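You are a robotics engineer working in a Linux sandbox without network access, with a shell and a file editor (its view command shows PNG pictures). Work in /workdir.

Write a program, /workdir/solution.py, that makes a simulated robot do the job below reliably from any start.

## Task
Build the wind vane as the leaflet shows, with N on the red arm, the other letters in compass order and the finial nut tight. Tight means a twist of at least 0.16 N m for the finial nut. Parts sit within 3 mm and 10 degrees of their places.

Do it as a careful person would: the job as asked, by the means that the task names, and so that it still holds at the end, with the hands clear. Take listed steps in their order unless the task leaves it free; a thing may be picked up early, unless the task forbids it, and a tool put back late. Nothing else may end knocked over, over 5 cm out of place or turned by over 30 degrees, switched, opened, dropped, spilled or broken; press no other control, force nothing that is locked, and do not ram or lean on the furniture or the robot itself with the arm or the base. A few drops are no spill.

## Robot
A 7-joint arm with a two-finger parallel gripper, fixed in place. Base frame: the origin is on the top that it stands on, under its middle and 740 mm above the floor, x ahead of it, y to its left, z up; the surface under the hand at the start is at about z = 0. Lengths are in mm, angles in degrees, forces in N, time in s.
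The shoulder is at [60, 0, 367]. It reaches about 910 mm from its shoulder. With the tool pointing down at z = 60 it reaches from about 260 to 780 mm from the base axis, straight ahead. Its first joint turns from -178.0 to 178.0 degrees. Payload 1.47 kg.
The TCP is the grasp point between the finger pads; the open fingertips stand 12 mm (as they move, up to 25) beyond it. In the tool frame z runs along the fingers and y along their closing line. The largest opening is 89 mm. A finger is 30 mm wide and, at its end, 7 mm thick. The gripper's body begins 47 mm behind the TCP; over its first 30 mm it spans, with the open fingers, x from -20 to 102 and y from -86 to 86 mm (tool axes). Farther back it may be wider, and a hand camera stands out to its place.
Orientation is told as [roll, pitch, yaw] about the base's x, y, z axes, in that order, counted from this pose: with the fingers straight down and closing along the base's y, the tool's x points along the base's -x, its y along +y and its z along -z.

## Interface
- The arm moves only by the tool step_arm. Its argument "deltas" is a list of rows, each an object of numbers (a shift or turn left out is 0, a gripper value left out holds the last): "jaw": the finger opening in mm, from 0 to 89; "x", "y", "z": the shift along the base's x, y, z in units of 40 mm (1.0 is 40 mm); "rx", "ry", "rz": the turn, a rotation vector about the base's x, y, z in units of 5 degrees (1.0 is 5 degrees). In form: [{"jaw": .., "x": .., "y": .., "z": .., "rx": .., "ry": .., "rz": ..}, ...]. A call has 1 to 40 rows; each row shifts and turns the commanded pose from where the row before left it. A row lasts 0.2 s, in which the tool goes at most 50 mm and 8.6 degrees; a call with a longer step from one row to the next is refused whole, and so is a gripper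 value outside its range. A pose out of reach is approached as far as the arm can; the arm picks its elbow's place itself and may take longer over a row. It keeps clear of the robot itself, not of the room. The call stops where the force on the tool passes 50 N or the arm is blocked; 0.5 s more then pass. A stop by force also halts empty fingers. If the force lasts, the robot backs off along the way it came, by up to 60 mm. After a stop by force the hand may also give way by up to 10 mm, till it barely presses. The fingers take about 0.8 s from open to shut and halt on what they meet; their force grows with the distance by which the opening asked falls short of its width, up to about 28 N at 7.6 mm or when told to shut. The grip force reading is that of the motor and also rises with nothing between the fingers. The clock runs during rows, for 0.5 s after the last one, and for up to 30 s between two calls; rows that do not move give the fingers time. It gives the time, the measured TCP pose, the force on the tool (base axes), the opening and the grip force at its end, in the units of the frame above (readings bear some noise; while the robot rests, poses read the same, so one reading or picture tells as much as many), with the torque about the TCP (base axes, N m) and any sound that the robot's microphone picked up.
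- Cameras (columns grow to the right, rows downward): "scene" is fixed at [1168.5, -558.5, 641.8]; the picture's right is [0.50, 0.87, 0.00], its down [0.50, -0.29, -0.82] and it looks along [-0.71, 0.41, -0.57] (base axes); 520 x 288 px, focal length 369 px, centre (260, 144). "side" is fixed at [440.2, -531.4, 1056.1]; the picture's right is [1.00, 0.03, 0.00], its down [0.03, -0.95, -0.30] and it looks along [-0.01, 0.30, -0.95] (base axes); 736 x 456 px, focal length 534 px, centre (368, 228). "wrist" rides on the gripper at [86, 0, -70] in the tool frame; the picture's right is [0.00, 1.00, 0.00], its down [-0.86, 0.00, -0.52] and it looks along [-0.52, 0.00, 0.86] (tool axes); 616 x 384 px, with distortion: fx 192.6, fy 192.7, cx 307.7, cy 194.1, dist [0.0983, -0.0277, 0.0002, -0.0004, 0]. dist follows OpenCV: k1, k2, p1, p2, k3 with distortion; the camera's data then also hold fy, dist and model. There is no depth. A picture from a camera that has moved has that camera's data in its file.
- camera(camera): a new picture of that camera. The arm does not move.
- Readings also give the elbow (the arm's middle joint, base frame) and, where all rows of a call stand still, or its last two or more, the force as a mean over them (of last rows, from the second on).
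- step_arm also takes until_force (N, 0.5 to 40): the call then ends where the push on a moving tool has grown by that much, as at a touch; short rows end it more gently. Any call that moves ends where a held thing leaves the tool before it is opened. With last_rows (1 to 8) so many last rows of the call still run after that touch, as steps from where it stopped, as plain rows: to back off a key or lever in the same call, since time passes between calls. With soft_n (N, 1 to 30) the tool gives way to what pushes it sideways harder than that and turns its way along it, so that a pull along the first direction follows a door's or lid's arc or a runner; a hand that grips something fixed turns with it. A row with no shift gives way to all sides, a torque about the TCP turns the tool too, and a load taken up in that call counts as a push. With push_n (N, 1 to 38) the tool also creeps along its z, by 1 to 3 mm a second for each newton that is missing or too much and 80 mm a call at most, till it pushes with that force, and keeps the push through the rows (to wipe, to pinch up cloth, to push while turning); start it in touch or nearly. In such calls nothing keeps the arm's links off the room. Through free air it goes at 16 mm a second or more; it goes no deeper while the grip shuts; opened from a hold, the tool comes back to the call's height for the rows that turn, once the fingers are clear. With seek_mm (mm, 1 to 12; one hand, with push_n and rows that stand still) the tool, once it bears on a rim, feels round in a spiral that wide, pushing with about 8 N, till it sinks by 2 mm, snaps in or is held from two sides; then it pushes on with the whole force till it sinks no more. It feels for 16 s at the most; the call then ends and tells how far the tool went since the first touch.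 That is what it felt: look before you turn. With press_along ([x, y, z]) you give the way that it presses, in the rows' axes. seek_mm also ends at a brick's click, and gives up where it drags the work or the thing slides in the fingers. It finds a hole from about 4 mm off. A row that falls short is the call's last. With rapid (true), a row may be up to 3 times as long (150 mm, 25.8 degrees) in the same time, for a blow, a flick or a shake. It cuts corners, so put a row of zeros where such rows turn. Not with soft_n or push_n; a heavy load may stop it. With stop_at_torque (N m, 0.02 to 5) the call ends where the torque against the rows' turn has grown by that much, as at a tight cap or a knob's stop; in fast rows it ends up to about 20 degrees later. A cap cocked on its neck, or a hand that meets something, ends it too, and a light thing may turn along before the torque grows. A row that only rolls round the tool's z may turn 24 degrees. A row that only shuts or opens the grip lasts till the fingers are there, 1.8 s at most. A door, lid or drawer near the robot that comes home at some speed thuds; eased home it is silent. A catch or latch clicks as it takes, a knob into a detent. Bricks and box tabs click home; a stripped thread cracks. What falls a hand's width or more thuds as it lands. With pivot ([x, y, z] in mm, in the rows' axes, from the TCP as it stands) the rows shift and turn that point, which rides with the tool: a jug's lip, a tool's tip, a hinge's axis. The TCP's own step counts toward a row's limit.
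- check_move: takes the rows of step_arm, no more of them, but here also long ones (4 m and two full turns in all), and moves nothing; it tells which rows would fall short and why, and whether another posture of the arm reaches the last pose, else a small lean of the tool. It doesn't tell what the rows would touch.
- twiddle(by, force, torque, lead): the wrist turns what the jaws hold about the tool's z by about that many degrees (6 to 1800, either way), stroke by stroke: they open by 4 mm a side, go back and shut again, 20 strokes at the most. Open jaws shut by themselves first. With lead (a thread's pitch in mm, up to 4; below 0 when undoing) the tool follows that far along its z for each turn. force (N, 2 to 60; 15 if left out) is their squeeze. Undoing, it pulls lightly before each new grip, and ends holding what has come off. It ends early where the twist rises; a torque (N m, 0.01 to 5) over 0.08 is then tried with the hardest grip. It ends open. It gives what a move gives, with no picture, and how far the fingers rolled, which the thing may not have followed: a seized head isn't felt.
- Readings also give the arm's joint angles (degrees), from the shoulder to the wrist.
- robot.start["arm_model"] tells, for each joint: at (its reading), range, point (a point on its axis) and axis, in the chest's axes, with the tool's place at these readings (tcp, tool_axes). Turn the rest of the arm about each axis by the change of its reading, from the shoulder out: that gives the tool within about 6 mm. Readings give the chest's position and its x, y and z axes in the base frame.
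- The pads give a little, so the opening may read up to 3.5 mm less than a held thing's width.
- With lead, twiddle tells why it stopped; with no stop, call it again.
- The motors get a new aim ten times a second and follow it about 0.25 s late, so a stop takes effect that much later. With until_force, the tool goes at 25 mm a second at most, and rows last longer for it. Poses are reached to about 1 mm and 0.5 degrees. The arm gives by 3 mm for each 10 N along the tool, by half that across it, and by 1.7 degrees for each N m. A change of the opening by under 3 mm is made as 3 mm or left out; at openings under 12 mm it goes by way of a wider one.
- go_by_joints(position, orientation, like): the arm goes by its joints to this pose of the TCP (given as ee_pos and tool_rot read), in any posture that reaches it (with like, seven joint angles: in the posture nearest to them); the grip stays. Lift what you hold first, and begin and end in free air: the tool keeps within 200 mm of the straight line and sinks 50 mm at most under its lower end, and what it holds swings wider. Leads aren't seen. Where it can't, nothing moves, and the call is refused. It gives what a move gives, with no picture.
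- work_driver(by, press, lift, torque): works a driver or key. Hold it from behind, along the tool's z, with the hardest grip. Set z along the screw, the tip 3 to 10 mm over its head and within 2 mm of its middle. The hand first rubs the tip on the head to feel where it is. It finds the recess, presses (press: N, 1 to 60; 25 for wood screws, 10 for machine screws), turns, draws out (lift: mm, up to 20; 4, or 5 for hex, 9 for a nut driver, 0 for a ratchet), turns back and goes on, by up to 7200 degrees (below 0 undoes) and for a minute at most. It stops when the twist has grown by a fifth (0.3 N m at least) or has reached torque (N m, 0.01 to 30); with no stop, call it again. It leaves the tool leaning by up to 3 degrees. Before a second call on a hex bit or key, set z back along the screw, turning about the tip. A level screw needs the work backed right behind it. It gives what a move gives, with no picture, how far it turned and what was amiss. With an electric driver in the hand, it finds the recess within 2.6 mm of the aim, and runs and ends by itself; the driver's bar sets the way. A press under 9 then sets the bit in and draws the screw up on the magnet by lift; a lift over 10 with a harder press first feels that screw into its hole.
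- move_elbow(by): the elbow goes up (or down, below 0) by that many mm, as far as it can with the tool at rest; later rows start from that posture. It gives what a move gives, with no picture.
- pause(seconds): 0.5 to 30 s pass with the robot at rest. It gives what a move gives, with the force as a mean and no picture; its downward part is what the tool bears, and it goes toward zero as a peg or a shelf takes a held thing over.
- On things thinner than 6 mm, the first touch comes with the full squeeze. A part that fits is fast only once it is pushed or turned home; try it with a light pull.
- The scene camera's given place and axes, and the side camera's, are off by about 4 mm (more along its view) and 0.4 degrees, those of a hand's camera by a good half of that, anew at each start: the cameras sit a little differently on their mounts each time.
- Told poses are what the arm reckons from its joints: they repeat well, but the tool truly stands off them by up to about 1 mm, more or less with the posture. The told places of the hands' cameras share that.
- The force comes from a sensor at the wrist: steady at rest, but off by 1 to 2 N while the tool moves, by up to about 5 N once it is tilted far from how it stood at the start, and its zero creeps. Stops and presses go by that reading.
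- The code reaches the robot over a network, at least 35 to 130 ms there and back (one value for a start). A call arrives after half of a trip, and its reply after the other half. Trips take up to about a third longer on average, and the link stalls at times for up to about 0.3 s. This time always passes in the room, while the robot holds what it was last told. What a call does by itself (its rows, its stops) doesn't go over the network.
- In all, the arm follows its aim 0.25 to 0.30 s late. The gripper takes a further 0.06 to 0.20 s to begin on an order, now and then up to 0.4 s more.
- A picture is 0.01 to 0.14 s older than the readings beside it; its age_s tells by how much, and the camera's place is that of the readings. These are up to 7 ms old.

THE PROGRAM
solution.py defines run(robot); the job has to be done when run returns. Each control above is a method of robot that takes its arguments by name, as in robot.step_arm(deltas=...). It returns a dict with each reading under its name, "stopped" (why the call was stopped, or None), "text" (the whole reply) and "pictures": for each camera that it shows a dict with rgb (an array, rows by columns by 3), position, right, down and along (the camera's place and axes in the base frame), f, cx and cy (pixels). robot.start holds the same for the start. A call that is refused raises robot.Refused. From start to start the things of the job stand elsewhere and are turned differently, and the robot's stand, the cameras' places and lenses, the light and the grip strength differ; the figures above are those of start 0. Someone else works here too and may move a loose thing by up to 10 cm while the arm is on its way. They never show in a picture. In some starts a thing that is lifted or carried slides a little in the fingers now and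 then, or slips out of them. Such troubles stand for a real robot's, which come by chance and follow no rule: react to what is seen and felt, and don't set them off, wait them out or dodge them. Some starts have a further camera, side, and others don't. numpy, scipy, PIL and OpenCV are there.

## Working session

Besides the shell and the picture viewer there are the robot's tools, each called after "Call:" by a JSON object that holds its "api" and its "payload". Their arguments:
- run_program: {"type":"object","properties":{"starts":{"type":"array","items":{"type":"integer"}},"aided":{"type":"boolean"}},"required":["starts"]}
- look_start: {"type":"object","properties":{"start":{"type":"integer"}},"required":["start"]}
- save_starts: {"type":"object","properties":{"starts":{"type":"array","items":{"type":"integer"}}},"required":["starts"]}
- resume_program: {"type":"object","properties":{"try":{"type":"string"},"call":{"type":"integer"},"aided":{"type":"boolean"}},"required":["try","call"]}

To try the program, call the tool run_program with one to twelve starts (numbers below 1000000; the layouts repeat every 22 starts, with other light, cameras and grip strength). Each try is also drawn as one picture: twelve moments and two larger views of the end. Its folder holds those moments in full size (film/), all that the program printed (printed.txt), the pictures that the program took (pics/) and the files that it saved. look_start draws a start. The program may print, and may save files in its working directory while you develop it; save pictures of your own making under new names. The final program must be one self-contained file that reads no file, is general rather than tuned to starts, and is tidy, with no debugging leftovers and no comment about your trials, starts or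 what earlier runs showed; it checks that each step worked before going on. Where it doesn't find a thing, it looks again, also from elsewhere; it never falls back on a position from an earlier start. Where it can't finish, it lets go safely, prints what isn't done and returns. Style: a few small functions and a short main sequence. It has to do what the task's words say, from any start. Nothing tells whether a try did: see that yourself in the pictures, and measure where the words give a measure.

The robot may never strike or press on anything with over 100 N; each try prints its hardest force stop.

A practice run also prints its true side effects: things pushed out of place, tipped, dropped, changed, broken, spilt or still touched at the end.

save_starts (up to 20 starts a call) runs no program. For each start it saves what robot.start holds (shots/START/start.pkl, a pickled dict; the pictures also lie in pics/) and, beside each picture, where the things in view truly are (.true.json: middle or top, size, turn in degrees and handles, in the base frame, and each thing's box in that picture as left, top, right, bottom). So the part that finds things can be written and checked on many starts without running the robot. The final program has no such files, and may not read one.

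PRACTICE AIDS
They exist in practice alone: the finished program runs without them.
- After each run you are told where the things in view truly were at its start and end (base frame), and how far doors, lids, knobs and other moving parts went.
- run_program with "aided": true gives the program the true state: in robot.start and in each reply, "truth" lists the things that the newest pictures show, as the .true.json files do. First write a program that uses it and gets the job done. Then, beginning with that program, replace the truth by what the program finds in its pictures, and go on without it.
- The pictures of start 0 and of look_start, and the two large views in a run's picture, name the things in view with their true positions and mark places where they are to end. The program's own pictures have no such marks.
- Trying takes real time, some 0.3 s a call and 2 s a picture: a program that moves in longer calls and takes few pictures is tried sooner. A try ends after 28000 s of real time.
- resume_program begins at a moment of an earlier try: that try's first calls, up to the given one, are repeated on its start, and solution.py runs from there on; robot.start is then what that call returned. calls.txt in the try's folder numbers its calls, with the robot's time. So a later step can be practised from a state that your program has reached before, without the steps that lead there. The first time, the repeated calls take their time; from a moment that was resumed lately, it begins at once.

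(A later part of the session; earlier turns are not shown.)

```bash
cd /workdir && ls -la . src dev && wc -l src/*.py && cat dev/build.sh
```

```text
.:
total 72
drwxr-xr-x  8 agent agent  4096 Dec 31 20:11 .
drwxr-xr-x 22 root  root   4096 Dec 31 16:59 ..
drwxr-xr-x  2 agent agent  4096 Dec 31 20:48 dev
drwxr-xr-x  2 agent agent  4096 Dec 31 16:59 pics
drwxr-xr-x 47 agent agent  4096 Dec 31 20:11 runs
drwxr-xr-x 26 agent agent  4096 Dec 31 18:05 shots
-rw-r--r--  1 agent agent 29410 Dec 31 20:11 solution.py
drwxr-xr-x  2 agent agent  4096 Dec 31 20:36 src
drwxr-xr-x  3 agent agent  4096 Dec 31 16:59 start0

dev:
total 12912
drwxr-xr-x 2 agent agent    4096 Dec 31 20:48 .
drwxr-xr-x 8 agent agent    4096 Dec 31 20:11 ..
-rw-r--r-- 1 agent agent    1052 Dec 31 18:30 an1.py
-rw-r--r-- 1 agent agent    2431 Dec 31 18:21 base.py
-rwxr-xr-x 1 agent agent     171 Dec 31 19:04 build.sh
-rw-r--r-- 1 agent agent    2276 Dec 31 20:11 c1.py
-rw-r--r-- 1 agent agent 4792978 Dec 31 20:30 colours.pkl
-rw-r--r-- 1 agent agent    1630 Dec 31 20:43 data.py
-rw-r--r-- 1 agent agent    3908 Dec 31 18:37 e1.py
-rw-r--r-- 1 agent agent    2393 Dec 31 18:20 kin.py
-rw-r--r-- 1 agent agent    7213 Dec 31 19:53 layouts.py
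-rw-r--r-- 1 agent agent     401 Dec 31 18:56 lib.py
-rw-r--r-- 1 agent agent 4054122 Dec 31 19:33 m.png
-rw-r--r-- 1 agent agent 4276096 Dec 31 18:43 m2.png
-rw-r--r-- 1 agent agent     314 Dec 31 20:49 offline.py
-rw-r--r-- 1 agent agent    1046 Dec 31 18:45 ovl.py
-rw-r--r-- 1 agent agent    6000 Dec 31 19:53 p1.py
-rw-r--r-- 1 agent agent    1212 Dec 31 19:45 p2.py
-rw-r--r-- 1 agent agent     946 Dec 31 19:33 pcommon.py
-rw-r--r-- 1 agent agent    1356 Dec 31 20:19 shape.py
-rw-r--r-- 1 agent agent     773 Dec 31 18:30 sheet.py
-rw-r--r-- 1 agent agent     230 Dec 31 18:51 truth.py
-rw-r--r-- 1 agent agent    1019 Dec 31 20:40 truthpose.py
-rw-r--r-- 1 agent agent    1080 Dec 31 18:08 vis.py

src:
total 76
drwxr-xr-x 2 agent agent  4096 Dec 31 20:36 .
drwxr-xr-x 8 agent agent  4096 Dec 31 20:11 ..
-rw-r--r-- 1 agent agent  2674 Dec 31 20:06 00_head.py
-rw-r--r-- 1 agent agent  4980 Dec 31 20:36 10_shapes.py
-rw-r--r-- 1 agent agent  8685 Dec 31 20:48 20_reach.py
-rw-r--r-- 1 agent agent  5821 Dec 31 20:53 30_grips.py
-rw-r--r-- 1 agent agent  3827 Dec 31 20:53 35_seats.py
-rw-r--r-- 1 agent agent  2726 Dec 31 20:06 40_arm.py
-rw-r--r-- 1 agent agent  1329 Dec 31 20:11 45_viewpoints.py
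-rw-r--r-- 1 agent agent 10399 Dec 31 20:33 50_fit.py
-rw-r--r-- 1 agent agent  9778 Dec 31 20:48 55_search.py
   92 src/00_head.py
   91 src/10_shapes.py
  184 src/20_reach.py
  120 src/30_grips.py
   79 src/35_seats.py
   60 src/40_arm.py
   24 src/45_viewpoints.py
  198 src/50_fit.py
  191 src/55_search.py
 1039 total
#!/bin/bash
# usage: build.sh [extra files appended]
cd /workdir; cat src/*.py "$@" > solution.py; python -m py_compile solution.py; rm -rf __pycache__; wc -l solution.py
```

```bash
cd /workdir && cat src/00_head.py src/10_shapes.py src/20_reach.py
```

```text
"""Builds the wind vane of the leaflet.

Every thing on the bench has a model made of convex pieces, which is fitted to the hand
camera's pictures. Grasps and paths are planned against these models. Each part is looked at,
picked, looked at in the hand, felt onto its seat and looked at again. Lengths are in mm,
angles in degrees; a pose is a 4 x 4 matrix in the base frame.
"""
from collections import namedtuple
from contextlib import suppress
from functools import cache, cached_property
from itertools import product

import cv2
import numpy as np
from scipy.sparse.csgraph import dijkstra
from scipy.spatial import ConvexHull, cKDTree
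from scipy.spatial.transform import Rotation

X, Y, Z = np.eye(3)
inverse, norm = np.linalg.inv, np.linalg.norm
RANDOM = np.random.default_rng(1)


class Trouble(Exception):
    """A step did not work out."""


# ---------------------------------------------------------------- poses

def unit(v):
    return v / (norm(v, axis=-1, keepdims=True) + 1e-12)


def spin(axis, degrees):
    """Rotation matrices about the x, y or z axis (0, 1, 2)."""
    angle = np.radians(degrees)
    i, j = (axis + 1) % 3, (axis + 2) % 3
    R = np.zeros(np.shape(angle) + (3, 3))
    R[..., axis, axis] = 1
    R[..., i, i] = R[..., j, j] = np.cos(angle)
    R[..., j, i], R[..., i, j] = np.sin(angle), -np.sin(angle)
    return R


def pose(at=(0, 0, 0), R=np.eye(3)):
    T = np.zeros(np.broadcast_shapes(np.shape(at)[:-1], R.shape[:-2]) + (4, 4))
    T[..., :3, :3], T[..., :3, 3], T[..., 3, 3] = R, at, 1
    return T


def yawed(degrees):
    return pose(R=spin(2, degrees))


def shifted(T, by):
    return pose(by) @ T


def backed(tool, by):
    return tool @ pose(-by * Z)


def apply(T, points):
    return points @ T[..., :3, :3].swapaxes(-1, -2) + T[..., None, :3, 3]


def turn_matrix(vector):
    return Rotation.from_rotvec(vector, degrees=True).as_matrix()


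def turn_between(A, B):
    """The rotation vector, in base axes, that turns pose A into pose B."""
    return Rotation.from_matrix(B[..., :3, :3] @ A[..., :3, :3].swapaxes(-1, -2)).as_rotvec(degrees=True)


def gap(A, B):
    """Distance and angle between two poses."""
    return norm(A[..., :3, 3] - B[..., :3, 3], axis=-1), norm(turn_between(A, B), axis=-1)


def heading(v):
    return np.degrees(np.arctan2(v[1], v[0]))


def between(A, B, step, turn):
    """Evenly spaced poses from A (left out) to B."""
    count = int(np.ceil(max(*np.divide(gap(A, B), (step, turn)), 1)))
    shift, vector = B[:3, 3] - A[:3, 3], turn_between(A, B)
    return [pose(A[:3, 3] + t * shift, turn_matrix(t * vector) @ A[:3, :3])
            for t in np.arange(1, count + 1) / count]


# ---------------------------------------------------------------- models of the things

def box(x, y, z):
    return np.array(list(product(x, y, z)), float)


def lathe(*rings, sides=32):
    """A round solid about z from (radius, height) rings."""
    angles = np.arange(sides) * 2 * np.pi / sides
    return np.array([(r * np.cos(a), r * np.sin(a), z) for r, z in rings for a in angles])


def plate(outline, thickness):
    """A flat piece with its outline in x and z."""
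    return np.array([(x, y * thickness / 2, z) for x, z in outline for y in (-1, 1)])


def strokes(*lines):
    """The pen strokes of a letter, with its foot."""
    nib = lathe((3, 0), sides=10)[:, :2]
    return [box((-15, 15), (-9, 9), (0, 16))] + [
        plate(np.vstack([nib + a, nib + b]), 5) for line in lines for a, b in zip(line, line[1:])]


def skin(piece, spacing):
    """Points all over the surface of a convex piece."""
    points = []
    for corners in piece[ConvexHull(piece, qhull_options='QJ').simplices]:
        sides = norm(np.roll(corners, 1, 0) - np.roll(corners, 2, 0), axis=1)
        a, b, c = corners[np.argsort(sides)]
        u, v = np.meshgrid(*[np.linspace(0, 1, int(1.5 * s / spacing) + 2) for s in (sides.max(), sides.min())])
        points.append(a + u.reshape(-1, 1) * (b - a + v.reshape(-1, 1) * (c - b)))
    return thinned(np.vstack(points), spacing)


def thinned(points, spacing):
    return points[np.unique(np.round(points / spacing) @ [1, 1e3, 1e6], return_index=True)[1]]


PEG_RADIUS, TAB_RADIUS, ARM_TOP, MAST_FOOT, MAST_TOP = 18, 105, 14, 50, 146
PEG_ANGLES = (30, 150, 270)
TABS = {'N': (0, 1), 'E': (1, 0), 'W': (-1, 0), 'S': (0, -1)}
S_LINE = [(9.8 * np.cos(a), 7.8 + 7.9 * np.sin(a)) for a in np.radians(np.linspace(25, 245, 7))]
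S_LINE = np.vstack([S_LINE, np.negative(S_LINE)[::-1]]) + (0, 34.5)
PEG = np.vstack([box((-3, 3), (-3, 3), (8, 17.5)), box((-2.1, 2.1), (-2.1, 2.1), [19.5])])
CUP = lathe((17.9, -1.5), *[(17.9 * np.cos(a), 17.9 * np.sin(a)) for a in np.radians([0, 15, 30, 45, 60, 75, 88])], sides=24)
PIECES = {
    'N': strokes([(-11, 18), (-11, 51), (11, 18), (11, 51)]),
    'E': strokes([(10, 51), (-9, 51), (-9, 18), (10, 18)], [(-9, 34.5), (6, 34.5)]),
    'S': strokes(S_LINE),
    'W': strokes([(-15.6, 51), (-8, 18), (0, 44.3), (8, 18), (15.6, 51)]),
    'bearing': [lathe((12.9, 0.3), (12.9, 9.7)),
                *[lathe((r, -0.3 * i), (r, 10 + 0.3 * i)) for i, r in enumerate((9.8, 6.7, 4.3))]],
    'hub': [lathe((27.1, 0), (27.1, 8)), lathe((7.5, 8), (7.5, 22)), lathe((4.3, -0.3), (4.3, 22.3)),
            *[(PEG + PEG_RADIUS * X) @ spin(2, a).T for a in PEG_ANGLES]],
    'scoop': [box((-7.8, 7.8), (-7.6, 7.6), (0, 14)), box((-3.3, 3.3), (-3.3, 3.3), (-0.3, 14.3)),
              box((7, 38), (-2.7, 1.8), (5.1, 12.7)), CUP @ spin(0, -90).T + (51.7, -5.8, 18.9)],
    'cover': [lathe((27.2, 0), (27.2, 4.5), (11, 8)), lathe((9.6, 8), (9.6, 30)), lathe((4.5, 29), (4.5, 30.3))],
    'vane': [lathe((9.7, 0), (9.7, 22)), box((-42, 67), (-1.9, 1.9), (9.3, 14.3)),
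             lathe((10.2, 67), (0.5, 103), sides=16) @ spin(1, 90).T + 11 * Z,
             plate([(-34, 12.6), (-46, 4.4), (-63, 1.4), (-87, 5.8), (-105, 12.3), (-105, 19.7),
                    (-90.5, 27), (-60.5, 32), (-44.5, 25)], 2.6),
             plate([(-90.5, 27), (-85.3, 36), (-66, 41), (-60.5, 32)], 2.6),
             plate([(-105, 12.3), (-121, 3.8), (-116, 18.5), (-105, 19.7)], 2.6),
             plate([(-105, 12.3), (-116, 18.5), (-121.5, 34), (-105, 19.7)], 2.6)],
    'nut': [lathe((14.1, 4), (14.1, 14)), lathe((8.5, 0), (8.5, 4)), lathe((11.3, 14), (0.5, 28.6))],
    'cross': [box((-123, 123), (-15.5, 15.5), (0, 13.5)), box((-15.5, 15.5), (-123, 123), (0, 13.5)),
              lathe((43.4, 0), (43.4, 16)), lathe((15.2, 16), (11, MAST_FOOT)),
              lathe((4, MAST_FOOT), (4, MAST_TOP), sides=12),
              *[box((-6.4, 6.4), (-2.4, 2.4), (13, 25.4)) + np.multiply((*way, 0), TAB_RADIUS)
                for way in TABS.values()]],
    'board': [box((-55, 55), (-90, 90), (0, 12)),
              *[piece + y * Y for y in (-60, 0, 60)
                for piece in (box((-38, -32), (-3, 3), (12, 20)), box((-14, -6), (-12, 12), (12, 17)))]],
    'rest': [box((-100, 100), (-20, 20), (0, 12)), lathe((3.5, 12), (3.5, 24), sides=8) + 10 * X],
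    'leaflet': [np.array([(x, y + back, z) for x in (-210, 210) for y, z in ((-97, 1), (54, 265))
                          for back in (0, 1)], float)],
    'stand': [box((-148, 143), (-138, 223), (62, 108)), lathe((115, 0), (115, 70)),
              lathe((75, 100), (75, 420)) + (60, 0, 0), lathe((50, 100), (50, 900)) + (-110, 175, 0)],
    'walls': [box((-680, 680), (480, 485), (0, 170)), box((-700, -695), (-500, 500), (0, 900))],
}


def kind(name):
    return name.split()[0]


@cache
def surface(name):
    size = np.ptp(np.vstack(PIECES[kind(name)]), axis=0)
    return np.vstack([skin(piece, np.clip(np.median(size) / 45, 2, 12)) for piece in PIECES[kind(name)]])


# ---------------------------------------------------------------- the robot's shape and reach

SHOULDER = np.array([60, 0, 367.])
UPPER, FORE, HAND = np.array([(52.5, 0, 293), (-77.5, 0, 342.5), (-76, 0, 246.8)])
JOINT_MIN = np.array([-168, -100, -168, 36, -168, -88, -168])
JOINT_MAX = np.array([168, 100, 168, 174, 168, 135, 168])
DOWN = np.diag([-1., 1, -1])


def frames(q):
    """The poses of the seven joints in the postures q; the last is the tool's."""
    R, at, found = np.eye(3), SHOULDER, []
    for i, link in enumerate((0 * Z, 0 * Z, 0 * Z, UPPER, FORE, 0 * Z, HAND)):
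        at = at + R @ link
        R = R @ spin(2 - i % 2, q[..., i] + 180 * (i == 6))
        found.append(pose(at, R))
    return np.stack(found, -3)


def postures(tool):
    """Postures that reach a pose, for many angles of the last joint."""
    q7 = np.arange(JOINT_MIN[6], JOINT_MAX[6], 3.)
    R6 = tool[:3, :3] @ spin(2, 180 - q7)
    span = tool[:3, 3] - R6 @ HAND - SHOULDER
    bend = ((span ** 2).sum(1) - UPPER @ UPPER - FORE @ FORE) / (2 * norm(UPPER) * norm(FORE))
    q4 = np.degrees(np.arccos(np.clip(bend, -1, 1)) + np.arccos(unit(UPPER) @ unit(FORE)))
    sin, _, cos = unit(spin(1, -q4) @ UPPER + FORE).T[..., None]
    u, y6 = unit(span), R6[:, :, 1]
    rise = (u * y6).sum(1, keepdims=True)
    across = unit(y6 - u * rise)
    share = -cos / sin * rise / np.sqrt(np.maximum(1 - rise ** 2, 1e-9))
    found = []
    for side, flip in product((1, -1), (1, -1)):
        aside = side * np.sqrt(np.clip(1 - share ** 2, 0, 1)) * np.cross(u, across)
        z4 = cos * u + sin * (share * across + aside)
        x4 = (u - cos * z4) / sin
        R4 = np.stack([x4, np.cross(z4, x4), z4], -1)
        R3, W = R4 @ spin(1, -q4), R4.swapaxes(1, 2) @ R6
        q1, q3 = np.arctan2(flip * R3[:, 1, 2], flip * R3[:, 0, 2]), np.arctan2(flip * R3[:, 2, 1], -flip * R3[:, 2, 0])
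        q5, q6 = np.arctan2(-W[:, 0, 1], W[:, 1, 1]), np.arctan2(-W[:, 2, 0], W[:, 2, 2])
        q2 = flip * np.arccos(np.clip(R3[:, 2, 2], -1, 1))
        q = np.column_stack([*np.degrees([q1, q2, q3]), q4, *np.degrees([q5, q6]), q7])
        found.append(q[(abs(bend) < 1) & (abs(share[:, 0]) < 1) & (slack(q) > 0)])
    return np.vstack(found)


def slack(q):
    """How far the joints are from their limits."""
    return np.minimum(q - JOINT_MIN, JOINT_MAX - q).min(-1)


def in_reach(tools):
    x, y, z = np.moveaxis(apply(inverse(tools), SHOULDER[None])[..., 0, :], -1, 0)
    return np.hypot(np.hypot(x, y) + HAND[0], z + HAND[2]) < 640


def track(q, goal):
    """The postures that q turn into when the tool goes to a goal nearby with the least motion."""
    for _ in range(3):
        F = frames(q)
        axes = np.stack([F[:, i, :3, 2 - i % 2] for i in range(7)], 1)
        J = np.dstack([np.cross(axes, F[:, 6:, :3, 3] - F[:, :, :3, 3]), 300 * axes])
        miss = np.hstack([goal[..., :3, 3] - F[:, 6, :3, 3], 300 * np.radians(turn_between(F[:, 6], goal))])
        q = q + np.degrees(J @ np.linalg.solve(J.swapaxes(1, 2) @ J + 25 * np.eye(6), miss[..., None]))[..., 0]
    return q


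def tip(opening):
    """How far the fingertips stand beyond the TCP."""
    return np.sqrt(55 ** 2 - (opening / 2 - 9) ** 2) - 29.6


def balls(x, y, z, radius):
    return np.array([(*at, radius) for at in product(x, y, z)], float)


BODY = np.vstack([
    balls((-4, 4), (-32, -16, 0, 16, 32), [-67], 20), balls([0], (-16, 16), (-105, -130, -155, -180), 42),
    balls([-44], [0], (-100, -115), 22), balls([90], [0], [-83], 30), balls([60], [0], [-108], 22)])
LINKS = {2: np.vstack([balls([0], [0], [190], 68), balls([52], (-35, 35), [293], 70)]),
         3: np.vstack([balls([-77], [0], (40, 90, 140), 58), balls([-30], [-65], (0, 40, 80), 58)]),
         4: np.vstack([balls([0], [0], (-165, -125, -40, 0), 54), balls([0], [-55], (-110, -70, -30, 5), 52)]),
         6: balls([0], [0], (-215, -250, -280), 52)}


@cache
def hand_balls(opening):
    """The hand as balls in the tool's frame: rows of x, y, z and radius."""
    side, end, both = opening / 2, tip(opening), np.array([-1, 1])
    return np.vstack([
        BODY, balls(np.linspace(-12.5, 12.5, 6), both * (side + 3.5), end - 3.5 - 5 * np.arange(8), 3.5),
        balls((-3, 3), both * (side + 6.5), end - 17.5 - 7 * np.arange(5), 6.5),
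        balls([0], both * (side + 20), [end - 56], 15), balls([0], both * (0.7 * side + 41), (end - 68, end - 85), 15)])


def load_balls(name, held):
    points = thinned(apply(held, surface(name)), 7)
    return np.column_stack([points, np.full(len(points), 2)])


class Space:
    """The free room among some things, above a floor."""

    def __init__(self, things, floor=0):
        self.tree = cKDTree(np.vstack([apply(T, surface(name)) for name, T in things.items()]))
        self.floor = floor

    def room(self, poses, shape):
        """The gap round a shape of balls, for each of its poses; it is told up to 20 mm."""
        gaps = np.full(poses.shape[:-2], 20.)
        for group in filter(len, (shape[shape[:, 3] < 10], shape[shape[:, 3] >= 10])):
            centres = apply(poses, group[:, :3])
            near = self.tree.query(centres, distance_upper_bound=group[:, 3].max() + 20)[0]
            gaps = np.minimum(gaps, (np.minimum(near, centres[..., 2] - self.floor) - group[:, 3]).min(-1))
        return gaps

    def arm_room(self, q):
        F = frames(q)
        upper_arm = apply(F[..., 2, :, :], LINKS[2][:, :3])[..., None, :]
        body = apply(F[..., 6, :, :], BODY[::3, :3])[..., None, :, :]
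        return np.min([norm(upper_arm - body, axis=-1).min((-1, -2)) - 140,
                       *[self.room(F[..., i, :, :], shape) for i, shape in LINKS.items()]], 0)

    def ways(self, *path):
        """The postures from which the arm can follow a path, and how awkward each one is."""
        first = q = postures(path[0])
        ease = slack(q)
        for A, B in zip(path, path[1:] + path[-1:]):
            for goal in between(A, B, 30, 10) if len(q) else ():
                q = track(q, goal)
                ease = np.where(gap(frames(q)[:, 6], goal)[0] < 0.5, np.minimum(ease, slack(q)), 0)
            good = (ease > 0) & (self.arm_room(q) > 10)
            first, q, ease = first[good], q[good], ease[good]
        good = self.arm_room(first) > 10
        first, ease = first[good], ease[good]
        return first, 6 * np.maximum(20 - ease, 0) + 1.5 * np.maximum(abs(first[:, 1]) - 70, 0)


def joint_steps(a, b, degrees):
    """Evenly spaced postures from a (left out) to b."""
    count = int((abs(b - a) * (1, 1, 1, 1, 0.7, 0.7, 0.5)).max() / degrees) + 1
    return np.linspace(a, b, count + 1)[1:]


def route(space, shape, start, goals, awkward):
    """Postures that lead from start to one of the goals by free, straight moves of the joints."""
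    if not len(goals):
        raise Trouble('out of reach')
    weights, ends = np.array([1.2, 1.5, 1, 1, 0.7, 0.7, 0.4]), frames(np.array([start, goals[0]]))[:, 6, :2, 3]

    def room(q):
        """Away from both ends the hand also keeps above any part that may have been moved."""
        tools = frames(q)[:, 6]
        lowest = (apply(tools, shape[:, :3])[..., 2] - shape[:, 3]).min(-1)
        away = norm(tools[:, None, :2, 3] - ends, axis=-1).min(-1)
        return np.min([space.arm_room(q), space.room(tools, shape), lowest - np.minimum(0.7 * away - 30, 50)], 0)

    best = np.argsort(norm((goals - start) * weights, axis=1) + awkward)[:36:3]
    layers = [np.vstack([start, goals[best]])]
    for _ in range(5):
        layers.append(track(layers[-1], shifted(frames(layers[-1])[:, 6], 45 * Z)))
    mixed = layers[3][0] + RANDOM.random((300, 1)) * (RANDOM.choice(layers[3][1:], 300) - layers[3][0])
    vias = np.vstack([*layers[1:], mixed + RANDOM.normal(0, 22, mixed.shape)])
    nodes = np.vstack([layers[0], vias[(slack(vias) > -5) & (room(vias) > 18)]])
    margin = np.minimum(room(nodes) - 1.5, 12)
    lengths = norm((nodes[:, None] - nodes) * weights, axis=2) + 20
    checked = set()
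    for _ in range(400):
        far, before = dijkstra(lengths, indices=0, return_predecessors=True)
        path = [1 + np.argmin(far[1:1 + len(best)] + awkward[best])]
        if np.isinf(far[path[0]]):
            break
        while path[0]:
            path.insert(0, before[path[0]])
        for a, b in set(zip(path, path[1:])) - checked:
            checked.add((a, b))
            steps = joint_steps(nodes[a], nodes[b], 1.2)
            if any((room(part) < min(margin[[a, b]])).any() for part in (steps[::-6], steps)):
                lengths[a, b] = 0
        if lengths[path[:-1], path[1:]].all():
            return nodes[path]
    raise Trouble('no free way for the arm')
```

```bash
cd /workdir && cat src/30_grips.py src/35_seats.py src/40_arm.py src/45_viewpoints.py
```

```text
# ---------------------------------------------------------------- ways to hold and to move a part

# tool: its pose in the frame of the held part; aim: the same before the jaws have squared the part up.
Hold = namedtuple('Hold', 'tool aim width opening cost')
Plan = namedtuple('Plan', 'hold place')


def round_sites(height, width, depths, cost=0):
    return [(height * Z, spin(2, a) @ Y, width, depths, cost) for a in range(0, 180, 15)]


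def letter_sites(width):
    return [(34 * Z, Y, 5, (14, 9, 4), 0), (10 * Z, Y, 18, (6, 4), 10), (10 * Z, X, 30, (6, 4), 15),
            *[(46 * Z, X, width, (8,), 40)] * (width > 0)]


# Where a part can be pinched: middle, closing line, width, how deep the pads go (best first), cost.
SITES = {
    'N': letter_sites(28), 'E': letter_sites(25), 'W': letter_sites(0), 'S': letter_sites(25),
    'bearing': round_sites(5.2, 26, (3.5,)),
    'hub': round_sites(5.2, 54, (3.5,)),
    'scoop': [(7 * Z, Y, 15, (5, 3.5), 0), (7 * Z, Z, 14, (5, 3.5), 0), ((21, 0, 9), Z, 7.6, (4,), 20),
              *[((51.7, y, 18.9), spin(1, a) @ X, 35.6, depths, cost) for a in (0, 12, 24, 60, 90, 120, 150)
                for y, depths, cost in ((-5.5, (7, 5.5, 4), 15), (-2.5, (3,), 60))]],
    'cover': round_sites(19, 19, (8, 5)) + round_sites(2, 54, (7, 3.5), 30),
    'vane': [(12 * Z, Y, 20, (8, 4), 0), (17.5 * Z, Y, 20, (4,), 25), (11 * Z, Z, 22, (6, 4), 20), (20 * Z, X, 20, (3.5,), 50)],
    'nut': round_sites(9, 28, (6, 4)),
}
HOVER = 45


@cache
def holds(part):
    """All holds of a kind of part in which only the pads touch it, as arrays."""
    own, found = Space({part: pose()}, -np.inf), []
    for middle, across, width, depths, cost in SITES[part]:
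        ahead = unit(np.cross(across, np.cross(across, Z + 1e-6 * X)))
        for sign, side, depth in product((1, -1), (0, -6, 6, -10, 10, -12.5, 12.5), depths):
            axes = np.column_stack([np.cross(sign * across, ahead), sign * across, ahead])
            tools = pose(middle, axes @ spin(1, np.arange(0, 360, 10))) @ pose((side, 0, depth - tip(width)))
            tools = tools[own.room(tools, hand_balls(width + 3)) > 1]
            found += [(T, T, width, width + 12, cost + abs(side) + 2 * (depths[0] - depth)) for T in tools]
    return Hold(*map(np.array, zip(*found)))


def some(options, rows):
    return Hold(*[column[rows] for column in options])


def with_skewed(part, lying):
    """The holds of a part, and those that come at a thin place askew, so that the jaws turn it."""
    options = [holds(part)]
    thin = some(options[0], options[0].width < 10)
    pinch = (thin.tool @ pose(18 * Z))[:, :3, 3]
    for turn in (-36, -18, 18, 36):
        aims = pose(pinch, turn_matrix(turn * lying[2, :3])) @ shifted(thin.tool, -pinch)
        skewed = thin._replace(aim=aims, opening=thin.opening + 24, cost=thin.cost + 40 + abs(turn))
        options.append(some(skewed, Space({part: pose()}, -np.inf).room(aims, hand_balls(40)) > 2))
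    return Hold(*map(np.concatenate, zip(*options)))


def lean(tools):
    return np.degrees(np.arccos(np.clip(-tools[..., 2, 2], -1, 1)))


def pose_cost(tools):
    """Low for a tool that stands steeply, with level pads and its camera above; endless out of reach."""
    cost = lean(tools) ** 2 / 120 + 25 * abs(tools[..., 2, 1]) + 30 * np.maximum(-tools[..., 2, 0], 0)
    return np.where(in_reach(tools) & (lean(tools) < 72), cost, np.inf)


def squeeze_cost(space, tools, options):
    """Low for holds with room for the hand, both open and shut; endless for those without."""
    cost = np.full(len(tools), np.inf)
    for width, opening in set(zip(options.width, options.opening)):
        rows = np.flatnonzero((options.width == width) & (options.opening == opening))
        for shape, least in ((BODY, 5), (hand_balls(width), 1), (hand_balls(opening), 1)):
            room = space.room(tools[rows], shape)
            rows, room = rows[room > least], room[room > least]
        cost[rows] = 5 * np.maximum(5 - room, 0)
    return cost


def pick_path(tool):
    return backed(tool, HOVER), tool, shifted(tool, HOVER * Z)


def place_path(tool, drop):
    return shifted(tool, drop * Z), tool, backed(tool, HOVER)


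def usable(space, options, lying):
    """The holds that the hand has room for where the part lies."""
    options = some(options, np.isfinite(pose_cost(lying @ options.aim)))
    tools = lying @ options.aim
    options = options._replace(cost=options.cost + pose_cost(tools) + squeeze_cost(space, tools, options))
    return some(options, np.isfinite(options.cost))


def passable(space, hold, path):
    """Whether the open hand and the arm can follow a path."""
    swept = np.array(between(*path[:2], 10, 10) + between(*path[1:], 10, 10))
    return space.room(swept, hand_balls(hold.opening)).min() > 1 and len(space.ways(*path)[0]) > 0


def best_plan(space, options, lying, places, drop, extra=0, suits=lambda spot: True):
    """The best pair of a hold and a place that the arm can manage, or None."""
    pickable = cache(lambda row: passable(space, some(options, row), pick_path(lying @ options.aim[row])))
    cost = options.cost[:, None] + extra + np.array([pose_cost(place @ options.tool) for place in places]).T
    order = np.argsort(cost, axis=None)[:np.isfinite(cost).sum()]
    for first in range(0, min(len(order), 30000), 1000):
        rows, spots = np.unravel_index(order[first:first + 1000], cost.shape)
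        tools = places[spots] @ options.tool[rows]
        total = cost[rows, spots] + squeeze_cost(space, tools, some(options, rows))
        for i in np.argsort(total)[:min(np.isfinite(total).sum(), 60)]:
            hold = some(options, rows[i])
            if pickable(rows[i]) and passable(space, hold, place_path(tools[i], drop)) and suits(spots[i]):
                return Plan(hold, places[spots[i]])


# ---------------------------------------------------------------- where the parts go

STEPS = ['N', 'E', 'W', 'S', 'bearing', 'hub', 'scoop 1', 'scoop 2', 'scoop 3', 'cover', 'vane', 'nut']
HEIGHTS = {'bearing': 50, 'hub': 60, 'cover': 82, 'vane': 112, 'nut': 134}
TURNS = {**dict.fromkeys('NES', [0]), 'W': [0, 180], 'hub': [0, 120, 240], 'vane': [0]}
CLEAR = 10


def carrier(name):
    return 'hub' if kind(name) == 'scoop' else 'cross'


def without(things, *names):
    return {name: T for name, T in things.items() if name not in names}


def seats(things, name):
    """The poses in which a part may end, as the leaflet shows it."""
    if kind(name) == 'scoop':
        pegs = things['hub'] @ yawed(PEG_ANGLES) @ pose((PEG_RADIUS, 0, 8))
        others = np.array(list(without(things, name).values()))
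        return np.array([peg for peg in pegs if gap(peg, others)[0].min() > 10])
    at = (*np.multiply(TABS[name], TAB_RADIUS), ARM_TOP) if name in TABS else HEIGHTS[name] * Z
    return things['cross'] @ pose(at, spin(2, TURNS.get(name, range(0, 360, 30))))


def entry(name):
    """How far above its seat a part first meets its tab, its peg or the mast."""
    return MAST_TOP - HEIGHTS[name] if name in HEIGHTS else 11.5


def direct_plan(things, name):
    """A plan that takes a part from where it lies onto its seat; bearing and nut only need starting."""
    space, options, places, drop = Space(without(things, name)), holds(kind(name)), seats(things, name), entry(name)
    if name in ('bearing', 'nut'):
        places, drop = shifted(places, (drop - 3) * Z), 3
    if name == 'nut':
        options = some(options, (options.tool[:, 2, 2] < -0.999) & (norm(options.tool[:, :2, 3], axis=1) < 0.1))
    return best_plan(space, usable(space, options, things[name]), things[name], places, drop + CLEAR)


def free_spots(things, name):
    """A few clear places on the bench within easy reach."""
    spots = patch(things['cross'], (-480, 480), (-170, 190), 20).reshape(-1, 3)
    room = Space(without(things, name)).tree.query(spots)[0] - min(bounds(name)[1], 90)
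    cost = abs(norm(spots, axis=1) - 500) + 6 * np.maximum(60 - room, 0) + 0.2 * norm(spots - things[name][:3, 3], axis=1)
    cost[norm(spots - things['cross'][:3, 3], axis=1) < 170] = np.inf
    chosen = []
    for _ in range(3):
        chosen.append(spots[cost.argmin()])
        cost[norm(spots - chosen[-1], axis=1) < 120] = np.inf
    return chosen


def attitudes(part):
    """Turns in which a part can be let go on the bench, and their costs; it settles into the first."""
    if part == 'scoop':
        return [(spin(0, roll) @ spin(2, pitch), abs(roll - 90) + abs(pitch))
                for roll, pitch in [(90, 0), (90, 40), (90, -40), (45, 0), (135, 0), (0, 0), (180, 0)]]
    tilts = range(0, 360, 30) if part in ('bearing', 'hub', 'cover') else ()
    return [(np.eye(3), 0)] + [(spin(0, 45) @ spin(2, a), 60) for a in tilts]


def staging_plan(things, name, onward):
    """A plan that sets a part down within easy reach; with onward, so that it can be seated from there."""
    def laid(R, spot):
        points = surface(name) @ R.T
        return pose(spot - (*(R @ bounds(name)[0])[:2], points[:, 2].min()), R)

    turns, costs = zip(*attitudes(kind(name)))
    places = np.array([laid(spin(2, yaw) @ R, spot) for spot in free_spots(things, name)
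                       for yaw in range(0, 360, 30) for R in turns])
    good = cache(lambda settled: not onward or direct_plan({**things, name: places[settled]}, name) is not None)
    space = Space(without(things, name))
    options = usable(space, with_skewed(kind(name), things[name]), things[name])
    return best_plan(space, options, things[name], places, 2 * CLEAR, np.resize(costs, len(places)),
                     lambda spot: good(spot - spot % len(turns)))


# ---------------------------------------------------------------- driving the arm

class Arm:
    """The arm with its newest readings."""

    def __init__(self, robot):
        self.robot = robot
        self.note(robot.start)

    def note(self, reply):
        """Takes the readings of a reply and tells why its call was stopped, if it was."""
        turn = Rotation.from_euler('xyz', reply['tool_rot'], degrees=True).as_matrix()
        self.tool = pose(reply['ee_pos'], turn @ DOWN)
        self.joints = np.array(reply['joint angles'])
        self.opening, self.force = reply['gripper_width'], np.array(reply['wrist_force'])
        self.reply = reply
        return reply['stopped']

    def rows(self, goal, step):
        count = min(len(between(self.tool, goal, step, 6)), 40)
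        change = np.r_[(goal - self.tool)[:3, 3] / 40, turn_between(self.tool, goal) / 5] / count
        return [dict(zip(('x', 'y', 'z', 'rx', 'ry', 'rz'), change.tolist()))] * count

    def move(self, goal, step=20, **options):
        """Goes straight to a pose."""
        return self.note(self.robot.step_arm(deltas=self.rows(goal, step), **options))

    def nudge(self, *shifts):
        """Shifts the aim a little, step by step, and rests, so that the force reads true."""
        rows = [dict(zip('xyz', np.divide(shift, 40).tolist())) for shift in shifts]
        return self.note(self.robot.step_arm(deltas=rows + [{}, {}]))

    def circle(self, radius):
        angles = np.linspace(0, 2 * np.pi, 11)
        ring = radius * np.column_stack([np.cos(angles), np.sin(angles), 0 * angles])
        return self.nudge(*np.diff([0 * Z, *ring, 0 * Z], axis=0))

    def jaws(self, opening):
        return self.note(self.robot.step_arm(deltas=[{'jaw': float(min(opening, 89))}]))

    def hop(self, q):
        """Goes by the joints to a posture nearby."""
        goal = frames(q)[6]
        angles = Rotation.from_matrix(goal[:3, :3] @ DOWN).as_euler('xyz', degrees=True)
        return self.note(self.robot.go_by_joints(position=goal[:3, 3].tolist(), orientation=angles.tolist(),
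                                                 like=q.tolist()))

    def travel(self, space, shape, *path):
        """Goes round everything to the start of a path, in a posture that can follow it."""
        for stride in (45, 30, 20, 12):
            nodes = route(space, shape, self.joints, *space.ways(*path))
            with suppress(self.robot.Refused):
                for a, b in zip(nodes, nodes[1:]):
                    for q in joint_steps(a, b, stride):
                        if stop := self.hop(q):
                            raise Trouble(stop)
                return
        raise Trouble('the robot refuses every way')


def viewpoints(space, arm, mount, target, way, distance):
    """Tool poses from which the hand camera sees a target from about that way and distance, the best first."""
    count = 1500
    ways = unit(unit(way) + RANDOM.normal(0, 0.45, (count, 3)) * RANDOM.random((count, 1)))
    farther = 1 + 0.7 * RANDOM.random(count) ** 2
    right = unit(np.cross(ways, RANDOM.normal(size=(count, 3))))
    axes = np.stack([right, np.cross(right, ways), -ways], -1) @ spin(0, RANDOM.uniform(-22, -4, count))
    tools = pose(target + ways * distance * farther[:, None], axes) @ inverse(mount)
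    cost = np.degrees(np.arccos(ways @ unit(way))) + 70 * (farther - 1) + lean(tools) ** 2 / 150
    cost += 0.06 * gap(tools, arm.tool)[1]
    tools, cost = tools[in_reach(tools)], cost[in_reach(tools)]
    sight = balls([0], [0], np.linspace(0.2, 0.7, 8) * distance, 1)
    clear = space.room(tools, hand_balls(round(arm.opening))) > 15
    clear &= space.room(tools @ mount @ pose(R=spin(0, 13)), sight) > 3
    found = []
    for i in np.flatnonzero(clear)[np.argsort(cost[clear])][:200]:
        q, awkward = space.ways(tools[i])
        if len(q):
            found.append((cost[i] + 0.08 * (norm(q - arm.joints, axis=1) + awkward).min(), i))
        if len(found) == 6:
            break
    return [tools[i] for _, i in sorted(found)]
```

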